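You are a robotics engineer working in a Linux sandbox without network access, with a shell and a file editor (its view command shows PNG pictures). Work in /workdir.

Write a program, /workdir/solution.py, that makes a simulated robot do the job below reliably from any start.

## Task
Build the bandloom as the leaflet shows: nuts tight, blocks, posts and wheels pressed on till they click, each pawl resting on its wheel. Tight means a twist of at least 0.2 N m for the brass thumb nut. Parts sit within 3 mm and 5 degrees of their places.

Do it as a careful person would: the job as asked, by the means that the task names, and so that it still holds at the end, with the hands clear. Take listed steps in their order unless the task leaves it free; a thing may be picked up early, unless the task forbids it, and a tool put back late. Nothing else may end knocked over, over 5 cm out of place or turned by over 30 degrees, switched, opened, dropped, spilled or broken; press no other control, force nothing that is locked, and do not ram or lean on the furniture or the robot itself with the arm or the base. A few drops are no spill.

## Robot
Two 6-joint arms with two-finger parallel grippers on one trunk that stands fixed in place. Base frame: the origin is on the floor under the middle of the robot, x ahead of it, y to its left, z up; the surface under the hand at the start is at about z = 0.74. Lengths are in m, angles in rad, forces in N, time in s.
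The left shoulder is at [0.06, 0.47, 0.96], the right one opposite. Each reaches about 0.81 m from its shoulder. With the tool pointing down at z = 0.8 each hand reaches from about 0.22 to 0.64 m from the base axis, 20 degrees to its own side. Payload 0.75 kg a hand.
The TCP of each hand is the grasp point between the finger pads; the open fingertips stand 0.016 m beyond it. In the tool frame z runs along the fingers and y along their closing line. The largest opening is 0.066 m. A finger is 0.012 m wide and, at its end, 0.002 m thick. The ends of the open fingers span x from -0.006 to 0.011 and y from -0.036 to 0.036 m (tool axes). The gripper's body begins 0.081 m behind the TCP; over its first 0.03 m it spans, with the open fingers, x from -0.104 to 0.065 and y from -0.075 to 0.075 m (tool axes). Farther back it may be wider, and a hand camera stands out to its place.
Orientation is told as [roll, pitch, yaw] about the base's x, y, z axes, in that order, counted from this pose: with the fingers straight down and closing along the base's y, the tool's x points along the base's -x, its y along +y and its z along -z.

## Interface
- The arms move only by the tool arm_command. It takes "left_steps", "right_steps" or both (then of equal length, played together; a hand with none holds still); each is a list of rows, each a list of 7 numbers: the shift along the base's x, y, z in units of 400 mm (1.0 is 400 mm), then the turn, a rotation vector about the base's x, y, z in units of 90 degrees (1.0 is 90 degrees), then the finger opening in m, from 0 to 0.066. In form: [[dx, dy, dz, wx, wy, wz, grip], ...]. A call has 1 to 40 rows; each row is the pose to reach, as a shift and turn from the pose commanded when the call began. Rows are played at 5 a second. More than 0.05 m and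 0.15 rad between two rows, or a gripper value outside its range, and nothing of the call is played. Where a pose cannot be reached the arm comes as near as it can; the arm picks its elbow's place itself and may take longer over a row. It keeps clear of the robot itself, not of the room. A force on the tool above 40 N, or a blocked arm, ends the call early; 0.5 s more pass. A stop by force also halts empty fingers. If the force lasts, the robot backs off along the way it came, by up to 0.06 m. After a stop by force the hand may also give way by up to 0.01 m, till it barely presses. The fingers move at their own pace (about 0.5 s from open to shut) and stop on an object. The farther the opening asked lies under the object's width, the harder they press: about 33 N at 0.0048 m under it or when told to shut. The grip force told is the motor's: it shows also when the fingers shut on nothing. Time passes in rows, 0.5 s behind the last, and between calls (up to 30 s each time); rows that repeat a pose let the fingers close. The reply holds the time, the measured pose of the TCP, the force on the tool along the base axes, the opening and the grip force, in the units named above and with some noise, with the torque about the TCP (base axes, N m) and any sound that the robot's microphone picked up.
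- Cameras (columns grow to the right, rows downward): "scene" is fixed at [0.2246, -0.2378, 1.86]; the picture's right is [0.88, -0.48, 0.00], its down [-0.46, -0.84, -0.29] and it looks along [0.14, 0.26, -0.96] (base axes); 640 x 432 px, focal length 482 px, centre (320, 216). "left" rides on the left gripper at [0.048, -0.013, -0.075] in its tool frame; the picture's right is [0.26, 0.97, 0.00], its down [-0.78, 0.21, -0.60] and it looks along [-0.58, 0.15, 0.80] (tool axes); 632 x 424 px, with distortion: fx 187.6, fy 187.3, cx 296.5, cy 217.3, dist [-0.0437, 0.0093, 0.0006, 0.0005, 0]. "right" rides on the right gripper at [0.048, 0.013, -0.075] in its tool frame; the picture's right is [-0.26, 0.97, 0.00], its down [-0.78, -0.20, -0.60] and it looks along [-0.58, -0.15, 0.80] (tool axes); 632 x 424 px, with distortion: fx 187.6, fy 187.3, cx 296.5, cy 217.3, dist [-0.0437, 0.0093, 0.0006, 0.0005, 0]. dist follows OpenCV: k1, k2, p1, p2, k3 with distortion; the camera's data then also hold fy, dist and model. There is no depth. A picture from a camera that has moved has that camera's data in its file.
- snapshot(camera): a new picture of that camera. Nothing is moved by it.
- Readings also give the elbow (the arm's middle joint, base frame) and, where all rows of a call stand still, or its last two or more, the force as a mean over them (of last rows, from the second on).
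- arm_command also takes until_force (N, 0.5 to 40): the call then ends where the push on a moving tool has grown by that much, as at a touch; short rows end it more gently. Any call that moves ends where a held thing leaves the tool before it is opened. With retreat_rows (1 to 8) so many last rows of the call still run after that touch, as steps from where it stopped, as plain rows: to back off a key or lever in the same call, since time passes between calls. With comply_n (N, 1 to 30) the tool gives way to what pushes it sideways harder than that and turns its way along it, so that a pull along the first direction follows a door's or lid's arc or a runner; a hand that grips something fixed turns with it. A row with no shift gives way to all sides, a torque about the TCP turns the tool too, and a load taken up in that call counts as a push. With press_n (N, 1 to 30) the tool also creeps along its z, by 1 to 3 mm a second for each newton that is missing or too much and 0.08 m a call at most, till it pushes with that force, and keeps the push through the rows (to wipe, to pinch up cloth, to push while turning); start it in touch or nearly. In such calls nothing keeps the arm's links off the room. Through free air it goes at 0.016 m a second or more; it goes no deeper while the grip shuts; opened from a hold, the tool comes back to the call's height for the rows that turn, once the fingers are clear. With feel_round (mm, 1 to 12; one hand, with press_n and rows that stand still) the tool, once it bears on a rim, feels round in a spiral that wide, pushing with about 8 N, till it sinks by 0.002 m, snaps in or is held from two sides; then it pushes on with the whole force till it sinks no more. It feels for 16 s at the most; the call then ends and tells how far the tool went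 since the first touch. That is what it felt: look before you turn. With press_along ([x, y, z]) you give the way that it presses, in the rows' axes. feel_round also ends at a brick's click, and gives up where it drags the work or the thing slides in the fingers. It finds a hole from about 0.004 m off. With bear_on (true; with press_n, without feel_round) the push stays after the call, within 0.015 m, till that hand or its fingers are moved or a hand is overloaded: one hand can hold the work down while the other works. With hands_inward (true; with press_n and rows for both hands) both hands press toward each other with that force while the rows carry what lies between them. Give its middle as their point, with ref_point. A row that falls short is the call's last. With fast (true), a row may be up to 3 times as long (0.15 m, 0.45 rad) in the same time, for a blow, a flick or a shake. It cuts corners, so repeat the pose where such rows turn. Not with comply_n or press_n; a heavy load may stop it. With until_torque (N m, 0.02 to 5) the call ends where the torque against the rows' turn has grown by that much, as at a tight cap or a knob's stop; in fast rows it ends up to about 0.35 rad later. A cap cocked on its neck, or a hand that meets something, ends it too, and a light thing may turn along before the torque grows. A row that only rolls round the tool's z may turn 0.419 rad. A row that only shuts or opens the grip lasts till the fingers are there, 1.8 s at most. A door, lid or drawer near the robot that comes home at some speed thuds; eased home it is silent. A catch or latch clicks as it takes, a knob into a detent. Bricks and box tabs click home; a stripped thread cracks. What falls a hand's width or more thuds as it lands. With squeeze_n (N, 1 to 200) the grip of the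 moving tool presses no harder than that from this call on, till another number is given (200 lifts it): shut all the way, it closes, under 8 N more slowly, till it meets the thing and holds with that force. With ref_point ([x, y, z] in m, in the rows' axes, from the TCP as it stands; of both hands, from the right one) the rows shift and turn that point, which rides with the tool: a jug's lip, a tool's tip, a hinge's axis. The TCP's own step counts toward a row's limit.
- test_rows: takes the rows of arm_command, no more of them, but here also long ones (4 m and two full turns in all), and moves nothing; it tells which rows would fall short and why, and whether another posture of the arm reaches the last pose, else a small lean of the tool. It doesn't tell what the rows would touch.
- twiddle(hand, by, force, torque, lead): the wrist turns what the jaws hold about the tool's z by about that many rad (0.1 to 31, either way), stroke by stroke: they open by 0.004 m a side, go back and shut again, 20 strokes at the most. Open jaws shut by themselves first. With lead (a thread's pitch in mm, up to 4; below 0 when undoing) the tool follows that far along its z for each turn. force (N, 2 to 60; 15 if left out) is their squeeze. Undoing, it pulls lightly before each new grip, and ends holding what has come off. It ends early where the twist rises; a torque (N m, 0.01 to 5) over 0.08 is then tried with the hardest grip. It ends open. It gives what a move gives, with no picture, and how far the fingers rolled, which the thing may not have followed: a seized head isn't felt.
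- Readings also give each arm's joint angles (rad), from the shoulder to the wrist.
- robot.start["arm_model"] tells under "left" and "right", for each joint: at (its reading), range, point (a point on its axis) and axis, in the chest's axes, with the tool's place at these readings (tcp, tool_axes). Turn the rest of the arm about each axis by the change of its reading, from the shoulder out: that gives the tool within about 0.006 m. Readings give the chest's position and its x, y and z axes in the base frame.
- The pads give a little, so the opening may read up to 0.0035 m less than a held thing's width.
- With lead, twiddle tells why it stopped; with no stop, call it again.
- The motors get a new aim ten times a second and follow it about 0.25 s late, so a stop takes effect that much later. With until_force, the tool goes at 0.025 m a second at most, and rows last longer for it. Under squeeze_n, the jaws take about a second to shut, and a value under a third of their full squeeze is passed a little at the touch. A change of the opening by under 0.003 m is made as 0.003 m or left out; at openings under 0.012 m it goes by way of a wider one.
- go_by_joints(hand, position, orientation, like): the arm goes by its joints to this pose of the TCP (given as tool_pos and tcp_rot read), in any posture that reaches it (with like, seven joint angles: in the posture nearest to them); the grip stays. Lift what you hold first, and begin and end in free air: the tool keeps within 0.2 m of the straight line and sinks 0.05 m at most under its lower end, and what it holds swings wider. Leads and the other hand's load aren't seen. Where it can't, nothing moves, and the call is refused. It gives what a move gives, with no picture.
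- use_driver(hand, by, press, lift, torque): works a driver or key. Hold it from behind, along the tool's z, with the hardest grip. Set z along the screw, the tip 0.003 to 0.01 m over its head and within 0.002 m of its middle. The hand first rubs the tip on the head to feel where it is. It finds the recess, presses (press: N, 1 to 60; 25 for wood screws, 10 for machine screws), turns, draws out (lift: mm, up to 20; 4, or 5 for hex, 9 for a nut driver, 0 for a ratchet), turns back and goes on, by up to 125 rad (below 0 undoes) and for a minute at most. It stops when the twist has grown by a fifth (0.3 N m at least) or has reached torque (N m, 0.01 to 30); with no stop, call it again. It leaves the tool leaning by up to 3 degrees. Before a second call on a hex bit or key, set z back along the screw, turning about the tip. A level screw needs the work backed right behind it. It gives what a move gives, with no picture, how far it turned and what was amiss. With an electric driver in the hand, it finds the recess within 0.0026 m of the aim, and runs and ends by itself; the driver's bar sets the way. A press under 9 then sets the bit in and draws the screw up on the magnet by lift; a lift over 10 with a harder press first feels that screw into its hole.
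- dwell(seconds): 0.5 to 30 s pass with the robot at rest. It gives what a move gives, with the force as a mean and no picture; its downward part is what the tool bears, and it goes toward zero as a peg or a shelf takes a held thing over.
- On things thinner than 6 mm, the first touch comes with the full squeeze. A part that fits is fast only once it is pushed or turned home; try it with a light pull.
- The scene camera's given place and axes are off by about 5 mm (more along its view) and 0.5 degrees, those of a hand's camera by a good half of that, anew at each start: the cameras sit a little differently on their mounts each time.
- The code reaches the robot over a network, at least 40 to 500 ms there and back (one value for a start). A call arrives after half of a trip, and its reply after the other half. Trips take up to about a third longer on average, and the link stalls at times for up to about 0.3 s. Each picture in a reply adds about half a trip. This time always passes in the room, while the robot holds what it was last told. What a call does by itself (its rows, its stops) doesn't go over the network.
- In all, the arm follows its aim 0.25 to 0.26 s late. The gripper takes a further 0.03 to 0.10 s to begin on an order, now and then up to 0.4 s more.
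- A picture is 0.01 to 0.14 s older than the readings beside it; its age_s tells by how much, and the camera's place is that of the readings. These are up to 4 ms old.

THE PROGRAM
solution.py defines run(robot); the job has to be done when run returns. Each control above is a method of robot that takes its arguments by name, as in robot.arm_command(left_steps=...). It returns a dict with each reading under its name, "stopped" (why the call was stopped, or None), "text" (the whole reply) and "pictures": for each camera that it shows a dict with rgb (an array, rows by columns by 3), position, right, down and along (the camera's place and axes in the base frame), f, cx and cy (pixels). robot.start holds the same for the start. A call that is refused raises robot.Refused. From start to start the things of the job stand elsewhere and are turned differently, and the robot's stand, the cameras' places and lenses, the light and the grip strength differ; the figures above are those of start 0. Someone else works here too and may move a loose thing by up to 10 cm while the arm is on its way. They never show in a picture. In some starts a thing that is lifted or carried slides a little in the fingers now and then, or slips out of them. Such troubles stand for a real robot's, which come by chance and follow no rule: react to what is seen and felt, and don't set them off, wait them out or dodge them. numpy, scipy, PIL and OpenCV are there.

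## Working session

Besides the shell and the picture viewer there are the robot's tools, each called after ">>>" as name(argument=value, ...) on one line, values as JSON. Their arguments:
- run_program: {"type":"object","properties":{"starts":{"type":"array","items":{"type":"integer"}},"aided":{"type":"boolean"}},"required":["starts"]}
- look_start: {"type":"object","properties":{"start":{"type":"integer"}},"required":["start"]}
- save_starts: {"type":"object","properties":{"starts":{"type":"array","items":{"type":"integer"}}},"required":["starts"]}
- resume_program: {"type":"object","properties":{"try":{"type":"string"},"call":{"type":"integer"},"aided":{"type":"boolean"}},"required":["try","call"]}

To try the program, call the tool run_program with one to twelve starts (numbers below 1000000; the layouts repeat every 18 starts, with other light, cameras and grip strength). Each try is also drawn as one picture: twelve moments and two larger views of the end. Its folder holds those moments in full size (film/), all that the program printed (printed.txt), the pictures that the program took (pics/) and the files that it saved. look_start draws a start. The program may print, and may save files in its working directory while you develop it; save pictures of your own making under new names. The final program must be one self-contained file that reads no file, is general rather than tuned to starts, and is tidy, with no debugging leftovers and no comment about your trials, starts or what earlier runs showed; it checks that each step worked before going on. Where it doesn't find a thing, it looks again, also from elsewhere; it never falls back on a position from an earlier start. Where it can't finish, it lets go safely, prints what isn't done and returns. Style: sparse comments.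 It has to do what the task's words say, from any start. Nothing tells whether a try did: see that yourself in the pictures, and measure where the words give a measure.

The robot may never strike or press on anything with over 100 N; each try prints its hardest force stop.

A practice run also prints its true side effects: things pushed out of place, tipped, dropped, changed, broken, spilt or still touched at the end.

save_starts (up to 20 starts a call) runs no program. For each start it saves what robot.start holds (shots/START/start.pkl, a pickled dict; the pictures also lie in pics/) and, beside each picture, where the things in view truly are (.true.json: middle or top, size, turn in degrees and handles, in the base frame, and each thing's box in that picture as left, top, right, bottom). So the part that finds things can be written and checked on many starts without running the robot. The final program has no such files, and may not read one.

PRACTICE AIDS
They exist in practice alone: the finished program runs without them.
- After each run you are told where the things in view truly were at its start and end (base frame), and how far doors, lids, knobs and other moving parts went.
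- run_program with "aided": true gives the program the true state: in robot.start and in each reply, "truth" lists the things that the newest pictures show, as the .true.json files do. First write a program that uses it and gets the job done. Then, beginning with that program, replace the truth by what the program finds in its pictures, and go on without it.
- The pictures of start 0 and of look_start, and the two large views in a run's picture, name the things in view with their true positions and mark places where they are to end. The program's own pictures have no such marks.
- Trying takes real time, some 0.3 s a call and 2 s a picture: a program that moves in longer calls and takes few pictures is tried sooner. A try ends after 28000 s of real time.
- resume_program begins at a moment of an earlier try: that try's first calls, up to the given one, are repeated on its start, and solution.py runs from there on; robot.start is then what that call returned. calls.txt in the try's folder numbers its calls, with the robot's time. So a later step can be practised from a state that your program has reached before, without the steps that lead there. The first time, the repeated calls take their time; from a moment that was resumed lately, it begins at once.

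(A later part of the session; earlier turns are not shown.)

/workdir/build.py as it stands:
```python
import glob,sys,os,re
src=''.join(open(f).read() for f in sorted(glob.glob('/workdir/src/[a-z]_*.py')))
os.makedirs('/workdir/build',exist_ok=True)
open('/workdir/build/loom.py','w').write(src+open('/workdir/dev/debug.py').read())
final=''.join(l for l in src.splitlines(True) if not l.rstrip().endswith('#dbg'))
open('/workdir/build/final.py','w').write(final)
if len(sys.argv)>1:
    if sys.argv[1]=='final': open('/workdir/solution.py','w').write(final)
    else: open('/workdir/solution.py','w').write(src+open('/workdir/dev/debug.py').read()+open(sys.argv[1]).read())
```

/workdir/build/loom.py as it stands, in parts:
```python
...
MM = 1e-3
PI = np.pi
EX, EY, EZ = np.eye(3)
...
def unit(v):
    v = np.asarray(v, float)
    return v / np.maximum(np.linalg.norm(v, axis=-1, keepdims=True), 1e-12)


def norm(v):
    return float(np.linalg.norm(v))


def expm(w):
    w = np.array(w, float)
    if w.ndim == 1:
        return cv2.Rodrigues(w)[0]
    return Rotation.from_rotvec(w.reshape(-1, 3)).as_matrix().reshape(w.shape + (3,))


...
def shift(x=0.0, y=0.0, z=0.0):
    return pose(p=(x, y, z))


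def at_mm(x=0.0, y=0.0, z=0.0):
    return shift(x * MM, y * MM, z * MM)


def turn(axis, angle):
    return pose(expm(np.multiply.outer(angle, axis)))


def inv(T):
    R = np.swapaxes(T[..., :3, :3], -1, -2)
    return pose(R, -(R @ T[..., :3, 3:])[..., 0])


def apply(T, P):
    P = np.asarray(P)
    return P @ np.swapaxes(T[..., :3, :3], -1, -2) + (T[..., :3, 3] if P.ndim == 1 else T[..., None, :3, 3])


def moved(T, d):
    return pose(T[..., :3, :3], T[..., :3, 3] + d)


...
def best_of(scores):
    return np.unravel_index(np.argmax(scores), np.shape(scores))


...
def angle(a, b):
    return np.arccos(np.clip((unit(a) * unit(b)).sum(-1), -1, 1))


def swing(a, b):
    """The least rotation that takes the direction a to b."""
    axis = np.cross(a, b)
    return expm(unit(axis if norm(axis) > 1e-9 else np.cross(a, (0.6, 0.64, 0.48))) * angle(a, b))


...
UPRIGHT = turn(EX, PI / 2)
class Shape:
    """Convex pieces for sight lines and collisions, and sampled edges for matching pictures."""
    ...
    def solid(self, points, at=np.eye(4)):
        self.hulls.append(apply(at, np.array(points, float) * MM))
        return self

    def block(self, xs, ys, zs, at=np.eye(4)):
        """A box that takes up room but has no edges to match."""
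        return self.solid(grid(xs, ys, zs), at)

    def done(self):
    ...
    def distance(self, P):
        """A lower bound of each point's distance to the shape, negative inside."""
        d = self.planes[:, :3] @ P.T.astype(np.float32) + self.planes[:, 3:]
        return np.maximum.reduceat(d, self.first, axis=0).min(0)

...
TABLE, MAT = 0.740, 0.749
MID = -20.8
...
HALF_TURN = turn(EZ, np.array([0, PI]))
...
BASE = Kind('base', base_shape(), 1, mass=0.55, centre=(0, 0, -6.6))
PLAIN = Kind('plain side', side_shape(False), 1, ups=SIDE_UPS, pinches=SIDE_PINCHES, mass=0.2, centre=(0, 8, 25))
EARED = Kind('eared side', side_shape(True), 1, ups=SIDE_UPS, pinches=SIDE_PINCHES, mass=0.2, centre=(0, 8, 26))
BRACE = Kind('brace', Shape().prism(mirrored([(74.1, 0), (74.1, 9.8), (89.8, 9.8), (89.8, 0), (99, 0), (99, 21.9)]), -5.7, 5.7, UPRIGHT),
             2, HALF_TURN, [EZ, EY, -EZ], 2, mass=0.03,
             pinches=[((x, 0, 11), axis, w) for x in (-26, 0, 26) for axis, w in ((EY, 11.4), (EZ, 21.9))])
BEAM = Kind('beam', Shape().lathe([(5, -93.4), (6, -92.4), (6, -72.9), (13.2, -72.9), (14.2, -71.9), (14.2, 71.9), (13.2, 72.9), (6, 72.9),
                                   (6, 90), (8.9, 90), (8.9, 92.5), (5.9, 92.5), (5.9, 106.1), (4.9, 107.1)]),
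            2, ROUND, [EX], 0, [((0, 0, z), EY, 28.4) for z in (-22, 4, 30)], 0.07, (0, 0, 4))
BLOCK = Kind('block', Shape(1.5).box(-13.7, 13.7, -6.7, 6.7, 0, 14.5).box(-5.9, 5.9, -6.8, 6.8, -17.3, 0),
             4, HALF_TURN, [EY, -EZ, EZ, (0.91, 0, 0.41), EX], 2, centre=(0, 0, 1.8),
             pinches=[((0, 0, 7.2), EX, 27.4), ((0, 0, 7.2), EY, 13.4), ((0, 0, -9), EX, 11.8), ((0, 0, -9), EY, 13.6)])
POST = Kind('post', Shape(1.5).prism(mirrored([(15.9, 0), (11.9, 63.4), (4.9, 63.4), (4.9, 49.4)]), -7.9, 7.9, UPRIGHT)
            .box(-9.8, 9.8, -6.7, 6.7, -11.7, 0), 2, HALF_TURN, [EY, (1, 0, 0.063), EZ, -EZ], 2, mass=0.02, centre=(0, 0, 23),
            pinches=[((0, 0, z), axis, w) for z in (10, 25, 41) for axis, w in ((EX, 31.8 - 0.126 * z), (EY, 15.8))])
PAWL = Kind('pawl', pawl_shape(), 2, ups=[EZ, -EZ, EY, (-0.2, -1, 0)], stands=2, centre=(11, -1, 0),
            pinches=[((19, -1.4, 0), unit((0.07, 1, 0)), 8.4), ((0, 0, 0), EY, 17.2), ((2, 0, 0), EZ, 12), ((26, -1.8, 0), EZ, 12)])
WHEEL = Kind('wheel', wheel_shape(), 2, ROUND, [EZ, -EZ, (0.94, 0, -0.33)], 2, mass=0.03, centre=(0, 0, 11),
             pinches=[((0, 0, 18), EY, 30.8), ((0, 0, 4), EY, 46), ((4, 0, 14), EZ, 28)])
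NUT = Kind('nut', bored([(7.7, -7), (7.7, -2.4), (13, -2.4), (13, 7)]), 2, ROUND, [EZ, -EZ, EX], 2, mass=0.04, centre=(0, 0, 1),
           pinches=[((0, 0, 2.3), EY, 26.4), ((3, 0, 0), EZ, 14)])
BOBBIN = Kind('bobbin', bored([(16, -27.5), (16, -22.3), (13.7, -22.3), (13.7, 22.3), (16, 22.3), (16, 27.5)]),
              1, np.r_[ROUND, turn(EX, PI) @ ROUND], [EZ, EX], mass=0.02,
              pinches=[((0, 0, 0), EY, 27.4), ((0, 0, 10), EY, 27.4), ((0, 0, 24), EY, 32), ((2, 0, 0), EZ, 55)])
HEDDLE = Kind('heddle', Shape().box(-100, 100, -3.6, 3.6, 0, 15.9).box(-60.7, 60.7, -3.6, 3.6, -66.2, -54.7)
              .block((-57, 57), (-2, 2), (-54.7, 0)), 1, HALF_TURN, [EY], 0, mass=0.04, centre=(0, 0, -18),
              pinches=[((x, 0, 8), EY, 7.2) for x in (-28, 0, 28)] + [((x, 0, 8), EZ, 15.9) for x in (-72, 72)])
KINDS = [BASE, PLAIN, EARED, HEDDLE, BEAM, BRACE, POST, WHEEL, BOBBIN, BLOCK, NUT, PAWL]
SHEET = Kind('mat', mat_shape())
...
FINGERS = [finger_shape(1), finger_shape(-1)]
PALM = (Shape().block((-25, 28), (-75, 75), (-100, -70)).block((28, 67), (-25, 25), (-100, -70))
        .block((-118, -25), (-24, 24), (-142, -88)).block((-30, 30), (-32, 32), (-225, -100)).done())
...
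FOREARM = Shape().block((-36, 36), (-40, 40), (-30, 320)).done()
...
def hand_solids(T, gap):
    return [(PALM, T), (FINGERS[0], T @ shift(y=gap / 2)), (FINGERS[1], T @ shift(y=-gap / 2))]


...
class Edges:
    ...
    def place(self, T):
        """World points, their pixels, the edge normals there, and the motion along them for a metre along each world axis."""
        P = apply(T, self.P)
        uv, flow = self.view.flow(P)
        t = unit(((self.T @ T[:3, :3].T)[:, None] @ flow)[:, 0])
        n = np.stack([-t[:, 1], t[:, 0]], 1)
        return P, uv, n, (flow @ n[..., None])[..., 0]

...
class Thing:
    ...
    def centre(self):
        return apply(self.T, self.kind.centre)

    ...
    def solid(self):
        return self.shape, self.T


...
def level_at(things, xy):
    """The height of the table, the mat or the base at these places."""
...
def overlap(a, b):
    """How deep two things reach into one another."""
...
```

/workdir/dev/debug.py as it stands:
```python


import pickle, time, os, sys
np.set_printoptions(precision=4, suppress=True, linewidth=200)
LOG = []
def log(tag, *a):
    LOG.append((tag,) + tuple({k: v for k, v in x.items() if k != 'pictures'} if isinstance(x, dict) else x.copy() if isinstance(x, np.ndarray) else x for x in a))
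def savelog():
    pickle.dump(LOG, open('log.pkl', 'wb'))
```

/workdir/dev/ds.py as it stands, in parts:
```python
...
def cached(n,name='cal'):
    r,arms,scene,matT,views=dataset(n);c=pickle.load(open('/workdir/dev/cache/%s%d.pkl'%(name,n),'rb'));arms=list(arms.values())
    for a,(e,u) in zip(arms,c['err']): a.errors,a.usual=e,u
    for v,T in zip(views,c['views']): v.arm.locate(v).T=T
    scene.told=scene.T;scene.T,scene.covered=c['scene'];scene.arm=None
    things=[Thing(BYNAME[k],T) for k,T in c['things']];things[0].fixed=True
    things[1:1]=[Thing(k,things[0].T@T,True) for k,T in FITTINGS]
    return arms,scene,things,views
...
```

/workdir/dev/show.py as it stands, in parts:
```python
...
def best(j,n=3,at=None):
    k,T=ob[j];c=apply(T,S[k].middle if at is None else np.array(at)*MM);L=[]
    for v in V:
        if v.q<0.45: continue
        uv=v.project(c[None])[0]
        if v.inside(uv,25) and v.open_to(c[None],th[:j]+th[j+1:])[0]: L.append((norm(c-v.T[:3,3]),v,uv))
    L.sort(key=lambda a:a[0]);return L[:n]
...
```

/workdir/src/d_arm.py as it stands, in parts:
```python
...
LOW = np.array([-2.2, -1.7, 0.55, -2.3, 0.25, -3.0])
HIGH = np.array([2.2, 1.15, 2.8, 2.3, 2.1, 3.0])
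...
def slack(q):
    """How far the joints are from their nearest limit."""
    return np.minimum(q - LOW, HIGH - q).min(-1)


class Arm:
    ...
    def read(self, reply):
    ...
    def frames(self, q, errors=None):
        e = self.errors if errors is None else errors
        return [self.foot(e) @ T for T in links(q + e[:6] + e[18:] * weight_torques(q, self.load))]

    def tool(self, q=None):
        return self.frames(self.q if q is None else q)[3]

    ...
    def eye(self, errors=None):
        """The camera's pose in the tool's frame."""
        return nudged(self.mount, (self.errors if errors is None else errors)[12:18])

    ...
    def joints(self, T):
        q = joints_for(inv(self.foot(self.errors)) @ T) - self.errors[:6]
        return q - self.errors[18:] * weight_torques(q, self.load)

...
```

View /tmp/a.png

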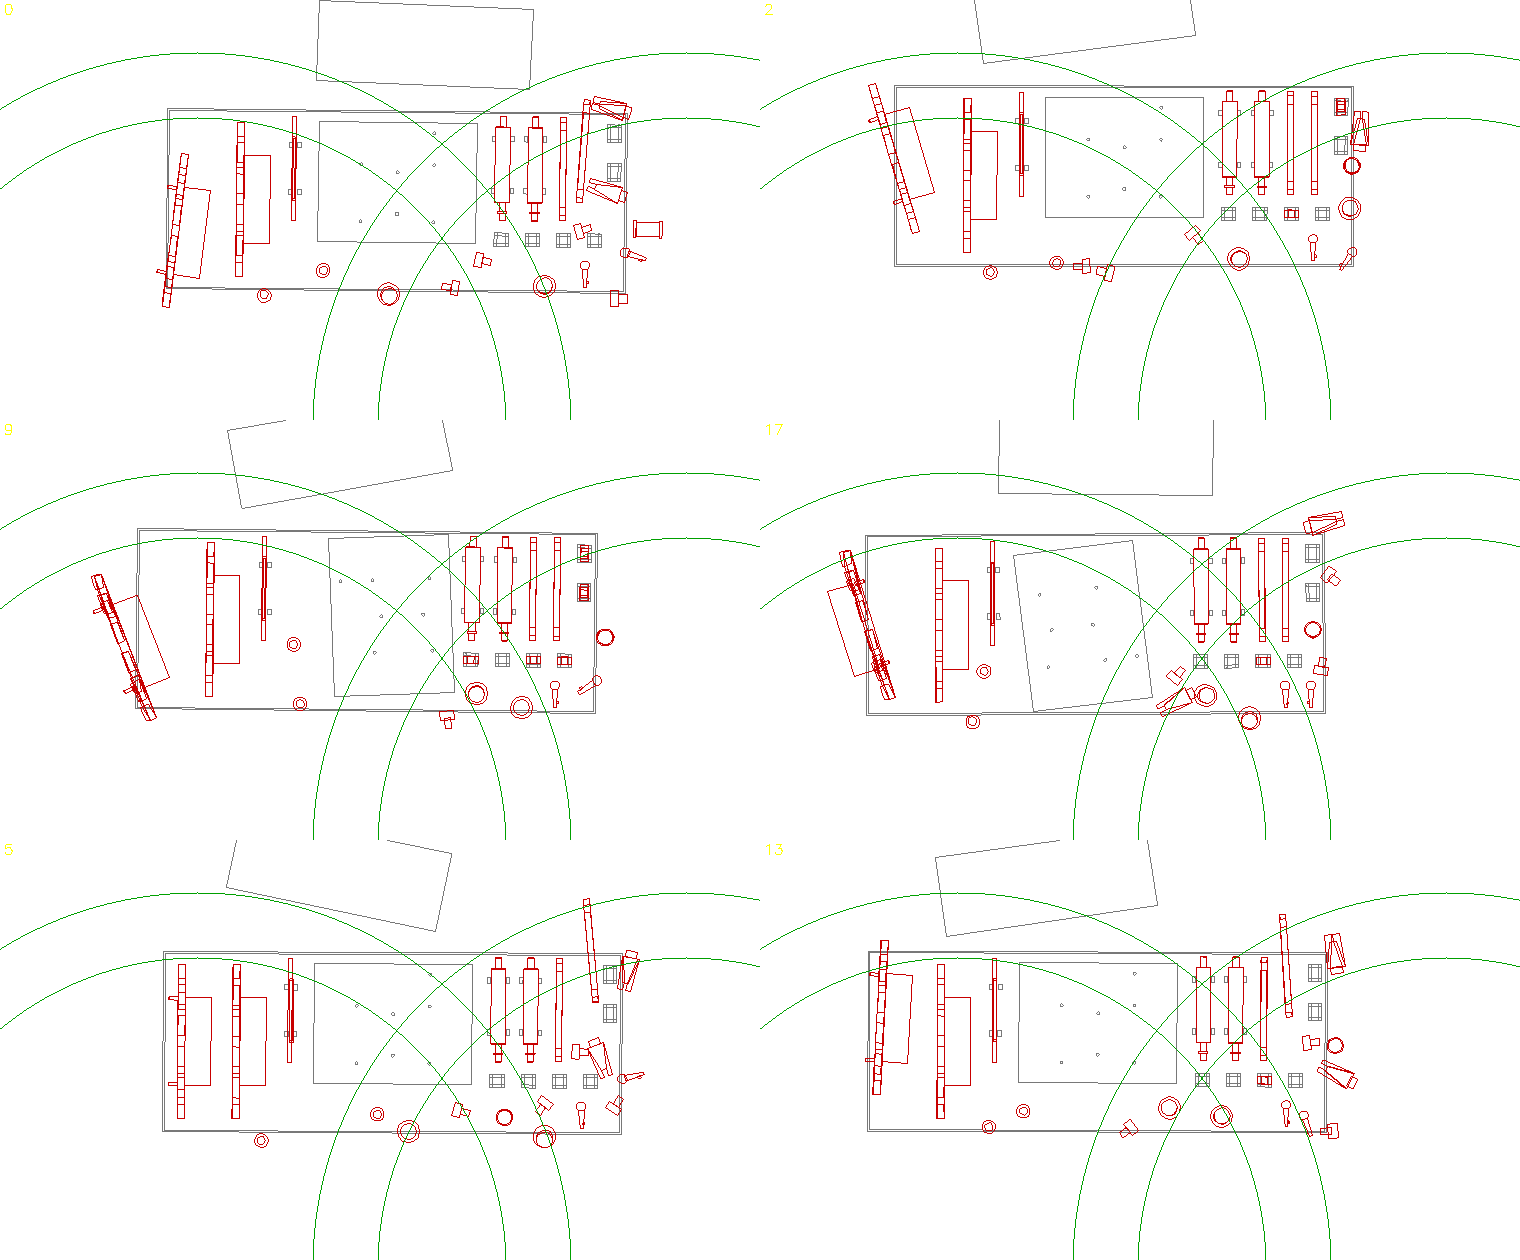

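```bash
cd /workdir; cat > src/g_room.py <<'E'


# ---------------------------------------------------------------- room to move

TRUNK = Shape().block((0.0, 175), (-600, 600), (TABLE / MM, 830)).done()


@functools.cache
def tiles(shape):
    """The shape's surface points in small patches, with each patch's middle and radius."""
    P = shape.skin(0.003 if shape.radius < 0.17 else 0.006 if shape.radius < 0.21 else 0.02).astype(np.float32)
    which = np.unique(np.floor(P / max(0.03, shape.radius / 5)), axis=0, return_inverse=True)[1].ravel()
    patches = [P[which == i] for i in range(which.max() + 1)]
    middles = np.array([(Q.min(0) + Q.max(0)) / 2 for Q in patches])
    return patches, middles, np.array([np.linalg.norm(Q - m, axis=1).max() for Q, m in zip(patches, middles)])


class Room:
    """The table, the things on it and any other solids, as obstacles."""

    def __init__(self, things, solids=()):
        self.things = things
        solids = [t.solid for t in things if t.kind is not SHEET] + list(solids) + [(TRUNK, np.eye(4))]
        self.patches = [apply(np.float32(T), P) for shape, T in solids for P in tiles(shape)[0]]
        self.middles = np.concatenate([apply(T, tiles(shape)[1]) for shape, T in solids])
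        self.radii = np.concatenate([tiles(shape)[2] for shape, _ in solids])

    def clearance(self, solids, cap=0.02, ground=True):
        """The least distance of the (shape, pose) pairs from the obstacles, if it is under the cap."""
        for shape, T in solids:
            P = apply(T, shape.corners)
            if ground and P[:, 2].min() < TABLE + 0.03 + cap:
                cap = min(cap, (P[:, 2] - level_at(self.things, P)).min())
            M = (self.middles - T[:3, 3]) @ T[:3, :3]
            near = np.flatnonzero(np.maximum(shape.lo - M, M - shape.hi).max(1) < self.radii + cap)
            near = near[shape.distance(M[near]) < self.radii[near] + cap] if len(near) > 4 else near
            if len(near) and cap > 0:
                cap = min(cap, float(shape.distance((np.concatenate([self.patches[i] for i in near]) - T[:3, 3]) @ T[:3, :3]).min()))
        return cap


def lowest(solids):
    return min(apply(T, shape.corners)[:, 2].min() for shape, T in solids)


def raised(arm, q, height):
    """Joint angles near q with the hand and what it holds at least so high."""
    T = arm.tool(q)
    rise = max(0.0, height - lowest(arm.solids(q)))
    inward = unit((arm.shoulder - T[:3, 3]) * (1, 1, 0))
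    options = arm.joints(moved(T, rise * EZ + np.arange(12)[:, None] * 0.01 * inward))
    options = options[(slack(options) > 0) & (abs(options - q).max(1) < 1.2)]
    return options[0] if len(options) else q - 2.2 * rise * np.eye(6)[1]


def route(arm, goal, room, margin=0.015):
    """Joint waypoints to the goal that keep clear of the room and carry nothing beyond the table's edge, or None."""
    def clear(a, b):
        move = abs(b - a) @ (0.6, 0.6, 0.5, 0.15, 0.25, 0.15)
        for s in np.random.default_rng(0).permutation(np.linspace(0, 1, int(move / 0.02) + 2)):
            q = a + s * (b - a)
            solids, here = arm.solids(q), arm.tool(q)[:3, 3]
            need = min([margin] + [c + 0.25 * norm(here - p) for c, p in ends])
            if room.clearance(solids[:-1], need) < need or (arm.held and here[0] < edge):
                return False
        return True

    ends = [(0.7 * room.clearance(arm.solids(q)[:-1]) - 0.001, arm.tool(q)[:3, 3]) for q in (arm.q, goal)]
    edge = min([room.things[0].T[0, 3] - 0.19] + [p[0] - 0.04 for _, p in ends])
    rng = np.random.default_rng(1)
    for attempt in range(60):
        height = (0, 0.8, 0.84, 0.88, 0.92)[attempt] if attempt < 5 else rng.uniform(0.8, 0.96)
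        a, b = (raised(arm, q, height) for q in (arm.q, goal))
        middle = [raised(arm, (a + (b - a) * s + rng.normal(0, 0.005 * attempt * (attempt > 4), 6)).clip(LOW, HIGH), height) for s in (0.33, 0.67)]
        path = [arm.q, a] + middle * (attempt > 0) + [b, goal]
        if all(clear(u, v) for u, v in zip(path, path[1:])):
            while len(path) > 2:
                cut = next((i for i in range(1, len(path) - 1) if norm(path[i] - path[i - 1]) < 1e-6 or clear(path[i - 1], path[i + 1])), None)
                if cut is None:
                    break
                del path[cut]
            return path[1:]
    return None
E
cat > src/h_plan.py <<'E'


# ---------------------------------------------------------------- planning grasps

TIP = np.array([3.9, 0, 15.8]) * MM
BITES = {0.002: 0.5, 0.005: 0.1, 0.009: 0.0}
SPARE, BACK = 0.005, 0.035
WEDGE = Shape().solid(np.concatenate([FINGERS[0].hulls[0] / MM + (0, y, 0) for y in (0, SPARE / MM)])).done()
WEDGE_EDGES = np.concatenate([np.linspace(a, b, 10) for a, b in (((9, 0, 16), (17, 5, -27)), ((-1, 0, 16), (-16, 4, -27)),
                                                                 ((9, 7, 16), (17, 25, -27)), ((-1, 7, 16), (-16, 23, -27)))]) * MM
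MEETINGS = [(np.array([0.37 + x, -0.07 + y, z]), expm(w)) for z in (0.87, 0.91, 0.95)
            for x, y, w in ((0, 0, (0, 0, 0)), (0, -0.04, (0.3, 0, 0)), (0, 0, (0, -0.4, 0)), (0, 0, (0, 0.4, 0)), (0, 0, (-0.3, 0, 0)),
                            (0, 0, (0, 0, 0.4)), (0, 0, (0, 0, -0.4)))]


class Goal:
    """Where a part belongs in the base's frame, the way it goes in and how deep, and how hard it is pressed."""

    def __init__(self, kind, T, depth, way=-EZ, press=6):
        self.kind, self.T, self.depth, self.way, self.press = kind, T, depth * MM, way, press
        self.thing = None

    def poses(self, base):
        """The poses in which the part may be let go; a pawl is put on raised."""
        return base.T @ self.T @ (turn(EZ, np.radians([45, 30, 60, 72])) if self.kind is PAWL else self.kind.same)


def goals():
    across, ends, sides = turn(EZ, PI / 2), (-1, 1), (1, -1)
    return [[Goal(PLAIN, at_mm(0, MID + 82) @ turn(EZ, PI), 21), Goal(EARED, at_mm(0, MID - 82), 21)],
            [Goal(NUT, at_mm(0, MID + 40 * s, 16.6), 11.2) for s in sides],
            [Goal(BRACE, at_mm(55 * e, MID, 30) @ across, 20) for e in ends],
            [Goal(BEAM, at_mm(115 * e, MID, 51) @ UPRIGHT, 30) for e in ends],
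            [Goal(BLOCK, at_mm(115 * e, MID + 82 * s, 74.8), 17.3, press=30) for s in sides for e in ends],
            [Goal(WHEEL, at_mm(115 * e, MID - 92.5, 51) @ UPRIGHT, 14.6, EY, 30) for e in ends],
            [Goal(PAWL, at_mm(82 * e, MID - 96.5, 79.5) @ UPRIGHT @ turn(EY, PI * (e < 0)), 16.5, EY) for e in ends],
            [Goal(POST, at_mm(0, MID + 82 * s, 49.8), 11.7, press=30) for s in sides],
            [Goal(BOBBIN, at_mm(70, 95.6, 27.5), 46), Goal(HEDDLE, at_mm(0, MID, 99.2) @ across, 14)]]


@functools.cache
def grasps(kind):
    """Tool poses in the part's frame, one for each set that its symmetry makes alike, with their widths and costs."""
    rows, skin = [], kind.shape.skin(0.003)
    for (p, axis, width), (bite, cost) in itertools.product(kind.pinches, BITES.items()):
        poses = (pose(swing(EY, axis), p) @ turn(EY, np.arange(24) * PI / 12)[:, None] @ HALF_TURN @ pose(p=bite * EZ - TIP)).reshape(-1, 4, 4)
        lever = norm(np.cross(kind.centre - p, axis))
        for G in poses:
            P = apply(inv(G), skin)
            P[:, 1] = abs(P[:, 1])
            if PALM.distance(P[::4]).min() > 0.01 and FINGERS[0].distance(P - (width / 2 + 0.002) * EY).min() > 0.0008:
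                rows.append((G, width, cost + 150 * kind.mass * lever))
    G, widths, costs = map(np.array, zip(*rows))
    copies = np.unique((kind.same[:, None] @ G).reshape(-1, 16).round(4) + 0.0, axis=0, return_inverse=True)[1].reshape(-1, len(G))
    keep = np.sort(np.unique(copies.min(0), return_index=True)[1])
    return G[keep], widths[keep], costs[keep]


def tightness(gap):
    return np.where(gap > 0.001, 0.3 * (0.004 / np.clip(gap, 0.001, 0.01)) ** 2 - 0.048, np.inf)


def handovers(kind, G, widths):
    """For these grasps and each grasp of the other hand: the cost of passing the part, and the symmetry to use."""
    H, others, _ = grasps(kind)
    costs, which = np.zeros((len(G), len(H)), np.float32), np.zeros((len(G), len(H)), int)
    copies = kind.same[::1 + kind.round]
    for i, (back, width) in enumerate(zip(inv(G), widths)):
        T = np.float32(back @ copies[:, None] @ H)
        cost = np.where((T[..., 2, 2] < 0.2) & (T[..., 2, 2] > -0.9), 1 + 0.5 * (T[..., 2, 2] + 0.35) ** 2, np.inf)
        s, h = np.nonzero(cost < np.inf)
        P = np.float32(WEDGE_EDGES + others[h, None, None] / 2 * EY)
        P = apply(T[s, h], np.concatenate([P, P * np.float32([1, -1, 1])], 1))
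        P[..., 1] = abs(P[..., 1]) - width / 2
        cost[s, h] += 2 * tightness(WEDGE.distance(P.reshape(-1, 3)).reshape(P.shape[:2]).min(1, initial=1) - 0.001)
        costs[i], which[i] = cost.min(0), cost.argmin(0) * (1 + kind.round)
    return costs, which


@functools.cache
def all_handovers(kind):
    return handovers(kind, *grasps(kind)[:2])


def awkwardness(q):
    """A cost for joints near their limits."""
    room = slack(q)
    return np.where(room > 0.02, 0.04 / np.clip(room, 0.02, 0.4) - 0.1, np.inf)


def meeting(arms, tools, widths, kind, room):
    """A pose for the part at which both hands, left and right at these poses in its frame, can hold it; or None."""
    hands = [hand_solids(G, width + 2 * SPARE) for G, width in zip(tools, widths)]
    if Room([], [(shape, shift(x=1) @ T) for shape, T in hands[0]]).clearance([(PALM, shift(x=1) @ tools[1])], ground=False) < 0.012:
        return None
    up, left = -unit(tools[0][:3, 2] + tools[1][:3, 2]), unit(tools[1][:3, 2] - tools[0][:3, 2])
    frame = inv(pose(np.array([np.cross(left, up), left, up]).T, kind.centre))
    for p, R in MEETINGS:
        T = pose(R, p) @ frame
        if (all(slack(arm.joints(T @ G @ shift(z=-d))) > 0.1 for arm, G in zip(arms, tools) for d in (0, BACK))
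                and room.clearance([(shape, T @ U) for shape, U in hands[0] + hands[1] + [(kind.shape, np.eye(4))]], 0.03) >= 0.03):
            return T
    return None


class Station:
    """The cost of each arm's grasps for a part at any of some poses; `entry` leads out of its place.

    The costs are first guessed, and raised by a check for collisions when a plan relies on them.
    """

    def __init__(self, arms, kind, poses, room, entry, held=None, way=None):
        self.arms, self.poses, self.room, self.entry, self.way = arms, poses, room, entry, way
        G, self.widths, _ = held or grasps(kind)
        self.tools = poses[:, None] @ G
        self.cost, self.checked = np.full((2,) + self.tools.shape[:2], np.inf), set()
        s, g = np.nonzero(self.tools[..., 2, 2] < -0.2)
        T = self.tools[s, g]
        tips = WEDGE_EDGES[::10] + self.widths[g, None, None] / 2 * EY
        tips = apply(T, np.concatenate([tips, tips * (1, -1, 1)], 1))
        height = (tips[..., 2] - level_at(room.things, tips)).min(1)
        cost = np.where(height > 0.0005, 0.0003 / height.clip(0.0005, 0.003) - 0.1, np.inf) + 0.4 * angle(T[:, :3, 2], -EZ if way is None else way) ** 2
        if way is not None and kind is NUT:
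            cost[(T[:, :3, 2] @ way < 0.99) | (self.widths[g] < 0.02)] = np.inf
        for a, arm in enumerate(arms):
            q = arm.joints(np.array([T, moved(T, entry), T @ shift(z=-BACK)]))
            self.cost[a, s, g] = cost + awkwardness(q).max(0) + np.where(abs(q - q[0]).max((0, 2)) < 1, 0, np.inf)

    def pose(self, a, g):
        return self.poses[np.argmin(self.cost[a, :, g])]

    def confirm(self, a, g):
        s = np.argmin(self.cost[a, :, g])
        if (a, s, g) in self.checked:
            return True
        T, arm = self.tools[s, g], self.arms[a]
        hand = hand_solids(T, self.widths[g] + 2 * SPARE)
        gap = self.room.clearance(hand[1:] + hand_solids(moved(T, self.entry * 0.7), self.widths[g])[1:], 0.01, False)
        gap = min(gap, self.room.clearance(hand[:1] + [(FOREARM, arm.frames(arm.joints(T))[1])], 0.015) - 0.005) if gap > 0 else gap
        self.cost[a, s, g] += tightness(gap)
        self.checked.add((a, s, g))
        return False


def plan(arms, kind, start, end, room, held=None):
    """The cheapest chain of (arm, grasp) from the start to the end, and its cost; each change of arm is a handover.

    Without a start station, the chain begins with `held`, the arm's index and the grasp that it has.
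    """
    G, widths, own = grasps(kind)
    passes = None
    for _ in range(3000):
        ahead = [end.cost.min(1) + own]
        first = start.cost.min(1)
        if passes is None and (first + ahead[0]).min() > first.min() + ahead[0].min() + 1 or not np.isfinite((first + ahead[0]).min()):
            passes, which = all_handovers(kind)
            met = {}
        for _ in range(0 if passes is None else 3):
            ahead.append((passes + ahead[-1][::-1, None].astype(np.float32)).min(2) + own)
        total = first + ahead
        n, a, g = best_of(-total)
        if not np.isfinite(total[n, a, g]):
            break
        chain = [(a, g)]
        for k in range(n - 1, -1, -1):
            a, g = chain[-1]
            chain.append((1 - a, np.argmin(passes[g] + ahead[k][1 - a])))
        if all([start.confirm(*chain[0]), end.confirm(*chain[-1])]):
            for (a, g), (_, h) in zip(chain, chain[1:]):
                order = 1 - 2 * a
                if meeting(arms, [G[g], kind.same[which[g, h]] @ G[h]][::order], widths[[g, h]][::order], kind, room) is None:
                    passes[g, h] = np.inf
                    break
            else:
                return total.min(), chain
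    return np.inf, []
E
python build.py; cat > dev/t_plan.py <<'E'
from ds import *
def describe(kind,a,g,T=None):
    G,W,_=grasps(kind);s='LR'[a]+'%.0f'%(W[g]*1e3)
    if T is not None: s+='/%.0f'%np.degrees(angle((T@G[g])[:3,2],-EZ))
    return s
def site(things,arms,r=.535):
    base=[t for t in things if t.kind is BASE][0];d=(arms[0].shoulder-base.T[:3,3])*(1,1,0)
    base.T=moved(base.T,np.array([-1,0,0.])*0)
    while norm((arms[0].shoulder-base.T[:3,3])[:2])>r: base.T=moved(base.T,np.array([-.002,.0004,0]))
    return base
def run(n,verbose=True):
    arms,scene,things,views=cached(n,'found');base=site(things,arms);out=[];t0=time.process_time()
    for step in goals():
        for goal in step:
            k=goal.kind;best=(np.inf,[],None,None,None)
            for t in [t for t in things if t.kind is k and not hasattr(t,'done')]:
                room=Room([x for x in things if x is not t]);way=base.T[:3,:3]@goal.way
                s=Station(arms,k,t.T@k.same,room,EZ*.03);e=Station(arms,k,goal.poses(base),room,-way*(goal.depth+.006),way=way)
                c,ch=plan(arms,k,s,e,room)
                if c<best[0] or best[2] is None: best=(c,ch,t,s,e)
            c,ch,t,s,e=best
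            if t is None: out.append(k.name[:3]+' none');continue
            if ch: out.append('%s %.1f '%(k.name[:3],c)+'>'.join([describe(k,*ch[0],s.pose(*ch[0]))]+[describe(k,*x) for x in ch[1:-1]]+[describe(k,*ch[-1],e.pose(*ch[-1]))]))
            else: out.append('%s INF(%d,%d)'%(k.name[:3],np.isfinite(s.cost).sum(),np.isfinite(e.cost).sum()))
            t.T=base.T@goal.T;t.done=1
    print(n,'%.0fs'%(time.process_time()-t0),' | '.join(out),flush=True)
if __name__=='__main__':
    if len(sys.argv)==1:
        for k in KINDS[1:]:
            t0=time.process_time();G=grasps(k)[0];t1=time.process_time();H=all_handovers(k)[0];print(k.name,len(G),'%.1f %.1f'%(t1-t0,time.process_time()-t1),np.isfinite(H).mean().round(2),H.min())
    for n in map(int,sys.argv[1:]): run(n)
E
cd dev; python t_plan.py; python t_plan.py 0
```

```text
plain side 224 1.8 0.3 0.39 1.0000063
eared side 215 1.8 0.2 0.38 1.004157
heddle 180 0.4 0.4 0.65 1.0000063
beam 127 0.4 1.2 0.59 1.0000063
brace 248 0.3 0.8 0.55 1.0000063
post 432 0.3 2.2 0.19 1.0000063
wheel 238 0.2 4.0 0.56 1.0000063
bobbin 247 0.3 10.3 0.73 1.0000063
block 242 0.1 0.7 0.15 1.0000063
nut 212 0.1 3.0 0.39 1.163481
pawl 526 0.1 1.6 0.13 1.0000063
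0 33s pla 0.3 L13/15>L13/15 | ear 0.0 L13/0>L13/0 | nut 3.3 L26/2>R26>L26/0 | nut INF(0,69) | bra 3.5 R11/15>L22>R22>L11/15 | bra 1.2 R11/30>R11/30 | bea 1.4 R28/15>L28/15 | bea 0.2 R28/28>R28/21 | blo 2.2 R12/14>L13/0 | blo 3.6 R12/50>L13/45 | blo 3.5 R27/0>L13/0 | blo INF(0,222) | whe 2.5 L31/43>L31/47 | whe 2.6 L31/25>R46>L31/61 | paw 2.7 R17/4>L12/63 | paw 2.5 R17/0>L8/62 | pos 3.5 R27/15>L31/60 | pos INF(0,381) | bob INF(876,0) | hed 0.2 L7/0>L7/0
```

```bash
cd /workdir; python - <<'E'
s=open('src/h_plan.py').read()
i=s.index('def handovers(');
s=s[:i]+'''def awkwardness(q):
    """A cost for joints near their limits."""
    room = slack(q)
    return np.where(room > 0.02, 0.03 / np.clip(room, 0.02, 0.3) - 0.1, np.inf)


class Station:
    """What each arm's grasps cost for a part at any of some poses; `entry` leads out of its place.

    The costs are first guessed, and raised by a check for collisions when a plan relies on them.
    """

    def __init__(self, planner, poses, room, entry, way=-EZ, strictness=0.4):
        self.planner, self.poses, self.room, self.entry = planner, poses, room, entry
        self.tools = poses[:, None] @ planner.grasps
        self.cost, self.checked = np.full((2,) + self.tools.shape[:2], np.inf), set()
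        s, g = np.nonzero(self.tools[..., 2, 2] < -0.2)
        T = self.tools[s, g]
        tips = WEDGE_EDGES[::10] + planner.widths[g, None, None] / 2 * EY
        tips = apply(T, np.concatenate([tips, tips * (1, -1, 1)], 1))
        height = (tips[..., 2] - level_at(room.things, tips)).min(1)
        cost = np.where(height > 0.0005, 0.0003 / height.clip(0.0005, 0.003) - 0.1, np.inf) + strictness * angle(T[:, :3, 2], way) ** 2
        for a, arm in enumerate(planner.arms):
            q = arm.joints(np.array([T, moved(T, entry), T @ shift(z=-BACK)]))
            self.cost[a, s, g] = cost + awkwardness(q).max(0) + np.where(abs(q - q[0]).max((0, 2)) < 1, 0, np.inf)

    def pose(self, a, g):
        return self.poses[np.argmin(self.cost[a, :, g])]

    def confirm(self, a, g):
        s = np.argmin(self.cost[a, :, g])
        if (a, s, g) in self.checked:
            return True
        T, arm, width = self.tools[s, g], self.planner.arms[a], self.planner.widths[g]
        hand = hand_solids(T, width + 2 * SPARE)
        gap = self.room.clearance(hand[1:] + hand_solids(moved(T, self.entry * 0.7), width)[1:], 0.01, False)
        gap = min(gap, self.room.clearance(hand[:1] + [(FOREARM, arm.frames(arm.joints(T))[1])], 0.015) - 0.005) if gap > 0 else gap
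        self.cost[a, s, g] += tightness(gap)
        self.checked.add((a, s, g))
        return False


class Planner:
    """Finds chains of grasps that bring a part from one station to another, passing it from hand to hand on the way.

    If the part is held, that grasp is added as the last one.
    """

    def __init__(self, arms, kind, room):
        self.arms, self.kind, self.room = arms, kind, room
        self.grasps, self.widths, self.own = grasps(kind)
        self.holding = np.full((2, len(self.own) + 1), np.inf)
        for a, arm in enumerate(arms):
            if arm.held:
                self.grasps, self.widths, self.own = np.r_[self.grasps, [inv(arm.hold)]], np.r_[self.widths, arm.width], np.r_[self.own, 0]
                self.holding[a, -1] = 0
        self.copies = kind.same[::1 + kind.round]
        facing = self.grasps[:, :3, 2] @ np.swapaxes((self.copies[:, None] @ self.grasps)[..., :3, 2], 1, 2)
        self.passes, self.which, self.meetings = np.float32(self.passing(facing).min(0)), {}, {}

    @staticmethod
    def passing(facing):
        """The least cost of a handover, from the cosine of the angle between the hands."""
        return np.where((facing < 0.2) & (facing > -0.9), 2 + 0.5 * (facing + 0.35) ** 2, np.inf)

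    def check_fingers(self, g):
        """Raises the costs of handovers from this grasp by how near the fingers come."""
        T = np.float32(inv(self.grasps[g]) @ self.copies[:, None] @ self.grasps)
        cost = self.passing(T[..., 2, 2])
        s, h = np.nonzero(cost < np.inf)
        P = np.float32(WEDGE_EDGES + self.widths[h, None, None] / 2 * EY)
        P = apply(T[s, h], np.concatenate([P, P * np.float32([1, -1, 1])], 1))
        P[..., 1] = abs(P[..., 1]) - self.widths[g] / 2
        cost[s, h] += 2 * tightness(WEDGE.distance(P.reshape(-1, 3)).reshape(P.shape[:2]).min(1, initial=1) - 0.001)
        self.passes[g] = self.passes[:, g] = np.maximum(self.passes[g], cost.min(0))
        self.which[g] = cost.argmin(0)

    def meeting(self, a, g, h):
        """A pose of the part in which arm a can pass it on, and the other hand's pose in the part's frame; or None."""
        tools = [self.grasps[g], self.copies[self.which[g][h]] @ self.grasps[h]]
        solids = [s for G, i in zip(tools, (g, h)) for s in hand_solids(G, self.widths[i] + 2 * SPARE)]
        if PALM.distance(apply(inv(tools[0]) @ tools[1], PALM.skin(0.012))).min() < 0.012:
            return None
        up, left = -unit(tools[0][:3, 2] + tools[1][:3, 2]), unit(tools[1][:3, 2] - tools[0][:3, 2]) * self.arms[a].sign
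        frame = inv(pose(np.array([np.cross(left, up), left, up]).T, self.kind.centre))
        for p, R in MEETINGS:
            T = pose(R, p) @ frame
            if (all(slack(self.arms[i].joints(T @ G @ shift(z=-d))) > 0.1 for i, G in zip((a, 1 - a), tools) for d in (0, BACK))
                    and self.room.clearance([(shape, T @ U) for shape, U in solids + [(self.kind.shape, np.eye(4))]], 0.03) >= 0.03):
                return T, tools[1]
        return None

    def confirm(self, a, g, h):
        if g not in self.which:
            return self.check_fingers(g)
        if (a, g, h) not in self.meetings:
            self.meetings[a, g, h] = self.meeting(a, g, h)
        if not self.meetings[a, g, h]:
            self.passes[g, h] = np.inf
        return self.meetings[a, g, h]

    def chain(self, start, end, limit=12):
        """The cost and the (arm, grasp) links of the cheapest chain; without a start it begins with the grasp that holds."""
        for _ in range(3000):
            first, ahead = start.cost.min(1) if start else self.holding, [np.float32(end.cost.min(1) + self.own)]
            while len(ahead) < 4 and min(limit, (first + ahead).min()) > first.min() + ahead[0].min() + 2 * len(ahead):
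                ahead.append((self.passes + ahead[-1][::-1, None]).min(2) + np.float32(self.own))
            total = first + ahead
            n, a, g = best_of(-total)
            if not total[n, a, g] < limit:
                break
            links = [(a, g)]
            for rest in ahead[:n][::-1]:
                links.append((1 - a, np.argmin(self.passes[g] + rest[1 - a])))
                a, g = links[-1]
            if all([not start or start.confirm(*links[0]), end.confirm(a, g)]) and all(self.confirm(*p, q[1]) for p, q in zip(links, links[1:])):
                return total.min(), links
        return np.inf, []
'''
s=s.replace('''press=6):
        self.kind, self.T, self.depth, self.way, self.press = kind, T, depth * MM, way, press
        self.thing = None
''','''press=6):
        self.kind, self.T, self.depth, self.way, self.press = kind, T, depth * MM, way, press
        self.thing = None

    def station(self, planner, base, room):
        way = base.T[:3, :3] @ self.way
        station = Station(planner, self.poses(base), room, -way * (self.depth + 0.006), way, {NUT: 100, BLOCK: 3, POST: 3}.get(self.kind, 0.6))
        station.cost[..., planner.widths < 0.02] += np.inf if self.kind is NUT else 0
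        return station
''')
open('src/h_plan.py','w').write(s)
E
python build.py; cat > dev/t_plan.py <<'E'
from ds import *
def describe(P,a,g,T=None):
    s='LR'[a]+'%.0f'%(P.widths[g]*1e3)
    if T is not None: s+='/%.0f'%np.degrees(angle((T@P.grasps[g])[:3,2],-EZ))
    return s
def site(things,arms,r=.535):
    base=[t for t in things if t.kind is BASE][0]
    while norm((arms[0].shoulder-base.T[:3,3])[:2])>r: base.T=moved(base.T,np.array([-.002,.0004,0]))
    return base
def run(n,verbose=True):
    arms,scene,things,views=cached(n,'found');base=site(things,arms);out=[];t0=time.process_time()
    for t in things:
        if t.kind in KINDS[1:] and overlap(t,base)>-.004: t.T=moved(t.T,EZ*.0);t.under=1
    for step in goals():
        for goal in step:
            k=goal.kind;best=(12,[],None,None,None);P=Planner(arms,k,Room(things))
            loose=[t for t in things if t.kind is k and not hasattr(t,'done')]
            e=goal.station(P,base,Room([x for x in things if x not in loose]))
            for t in loose:
                room=Room([x for x in things if x is not t and (x is not base or not hasattr(t,'under'))])
                s=Station(P,t.T@k.same,room,EZ*.03)
                c,ch=P.chain(s,e,best[0])
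                if c<best[0] or best[2] is None: best=(min(c,12),ch,t,s,e)
            c,ch,t,s,e=best
            if t is None: out.append(k.name[:3]+' none');continue
            if ch: 
                if verbose or c>4.5: out.append('%s %.1f '%(k.name[:3],c)+'>'.join([describe(P,*ch[0],s.pose(*ch[0]))]+[describe(P,*x) for x in ch[1:-1]]+[describe(P,*ch[-1],e.pose(*ch[-1]))]))
            else: out.append('%s INF(%d,%d)%s%s'%(k.name[:3],np.isfinite(s.cost).sum(),np.isfinite(e.cost).sum(),t.centre.round(3),t.T[2,:3].round(2)))
            t.T=base.T@goal.T;t.done=1
    print(n,'%.0fs'%(time.process_time()-t0),' | '.join(out),flush=True)
if __name__=='__main__':
    for n in map(int,sys.argv[1:]): run(n,len(sys.argv)<3)
E
cd dev; python t_plan.py 0
```

```text
0 16s pla 0.2 L13/15>L13/15 | ear 0.0 L13/0>L13/0 | nut 5.3 L26/2>R26>L26/0 | nut INF(0,565)[0.36  0.229 0.756][ 0.2  -0.2   0.96] | bra 6.5 R11/15>L22>R22>L11/15 | bra 1.0 R11/30>R11/30 | bea 2.4 R28/15>L28/15 | bea 0.2 R28/18>R28/15 | blo 3.1 R12/14>L13/0 | blo 5.2 R12/50>L13/30 | blo 4.5 R27/0>L13/0 | blo INF(0,189)[ 0.326 -0.019  0.755][0.   1.   0.01] | whe 2.2 L31/43>L31/47 | whe 4.5 L31/11>R31/30 | paw 3.8 R17/29>L8/78 | paw 3.6 R17/0>L8/62 | pos 6.4 R27/30>L31/45 | pos INF(0,381)[ 0.671 -0.329  0.754][ 0.32  0.94 -0.1 ] | bob INF(876,0)[ 0.439 -0.396  0.752][ 0.99 -0.1   0.01] | hed 0.2 L7/0>L7/0
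```

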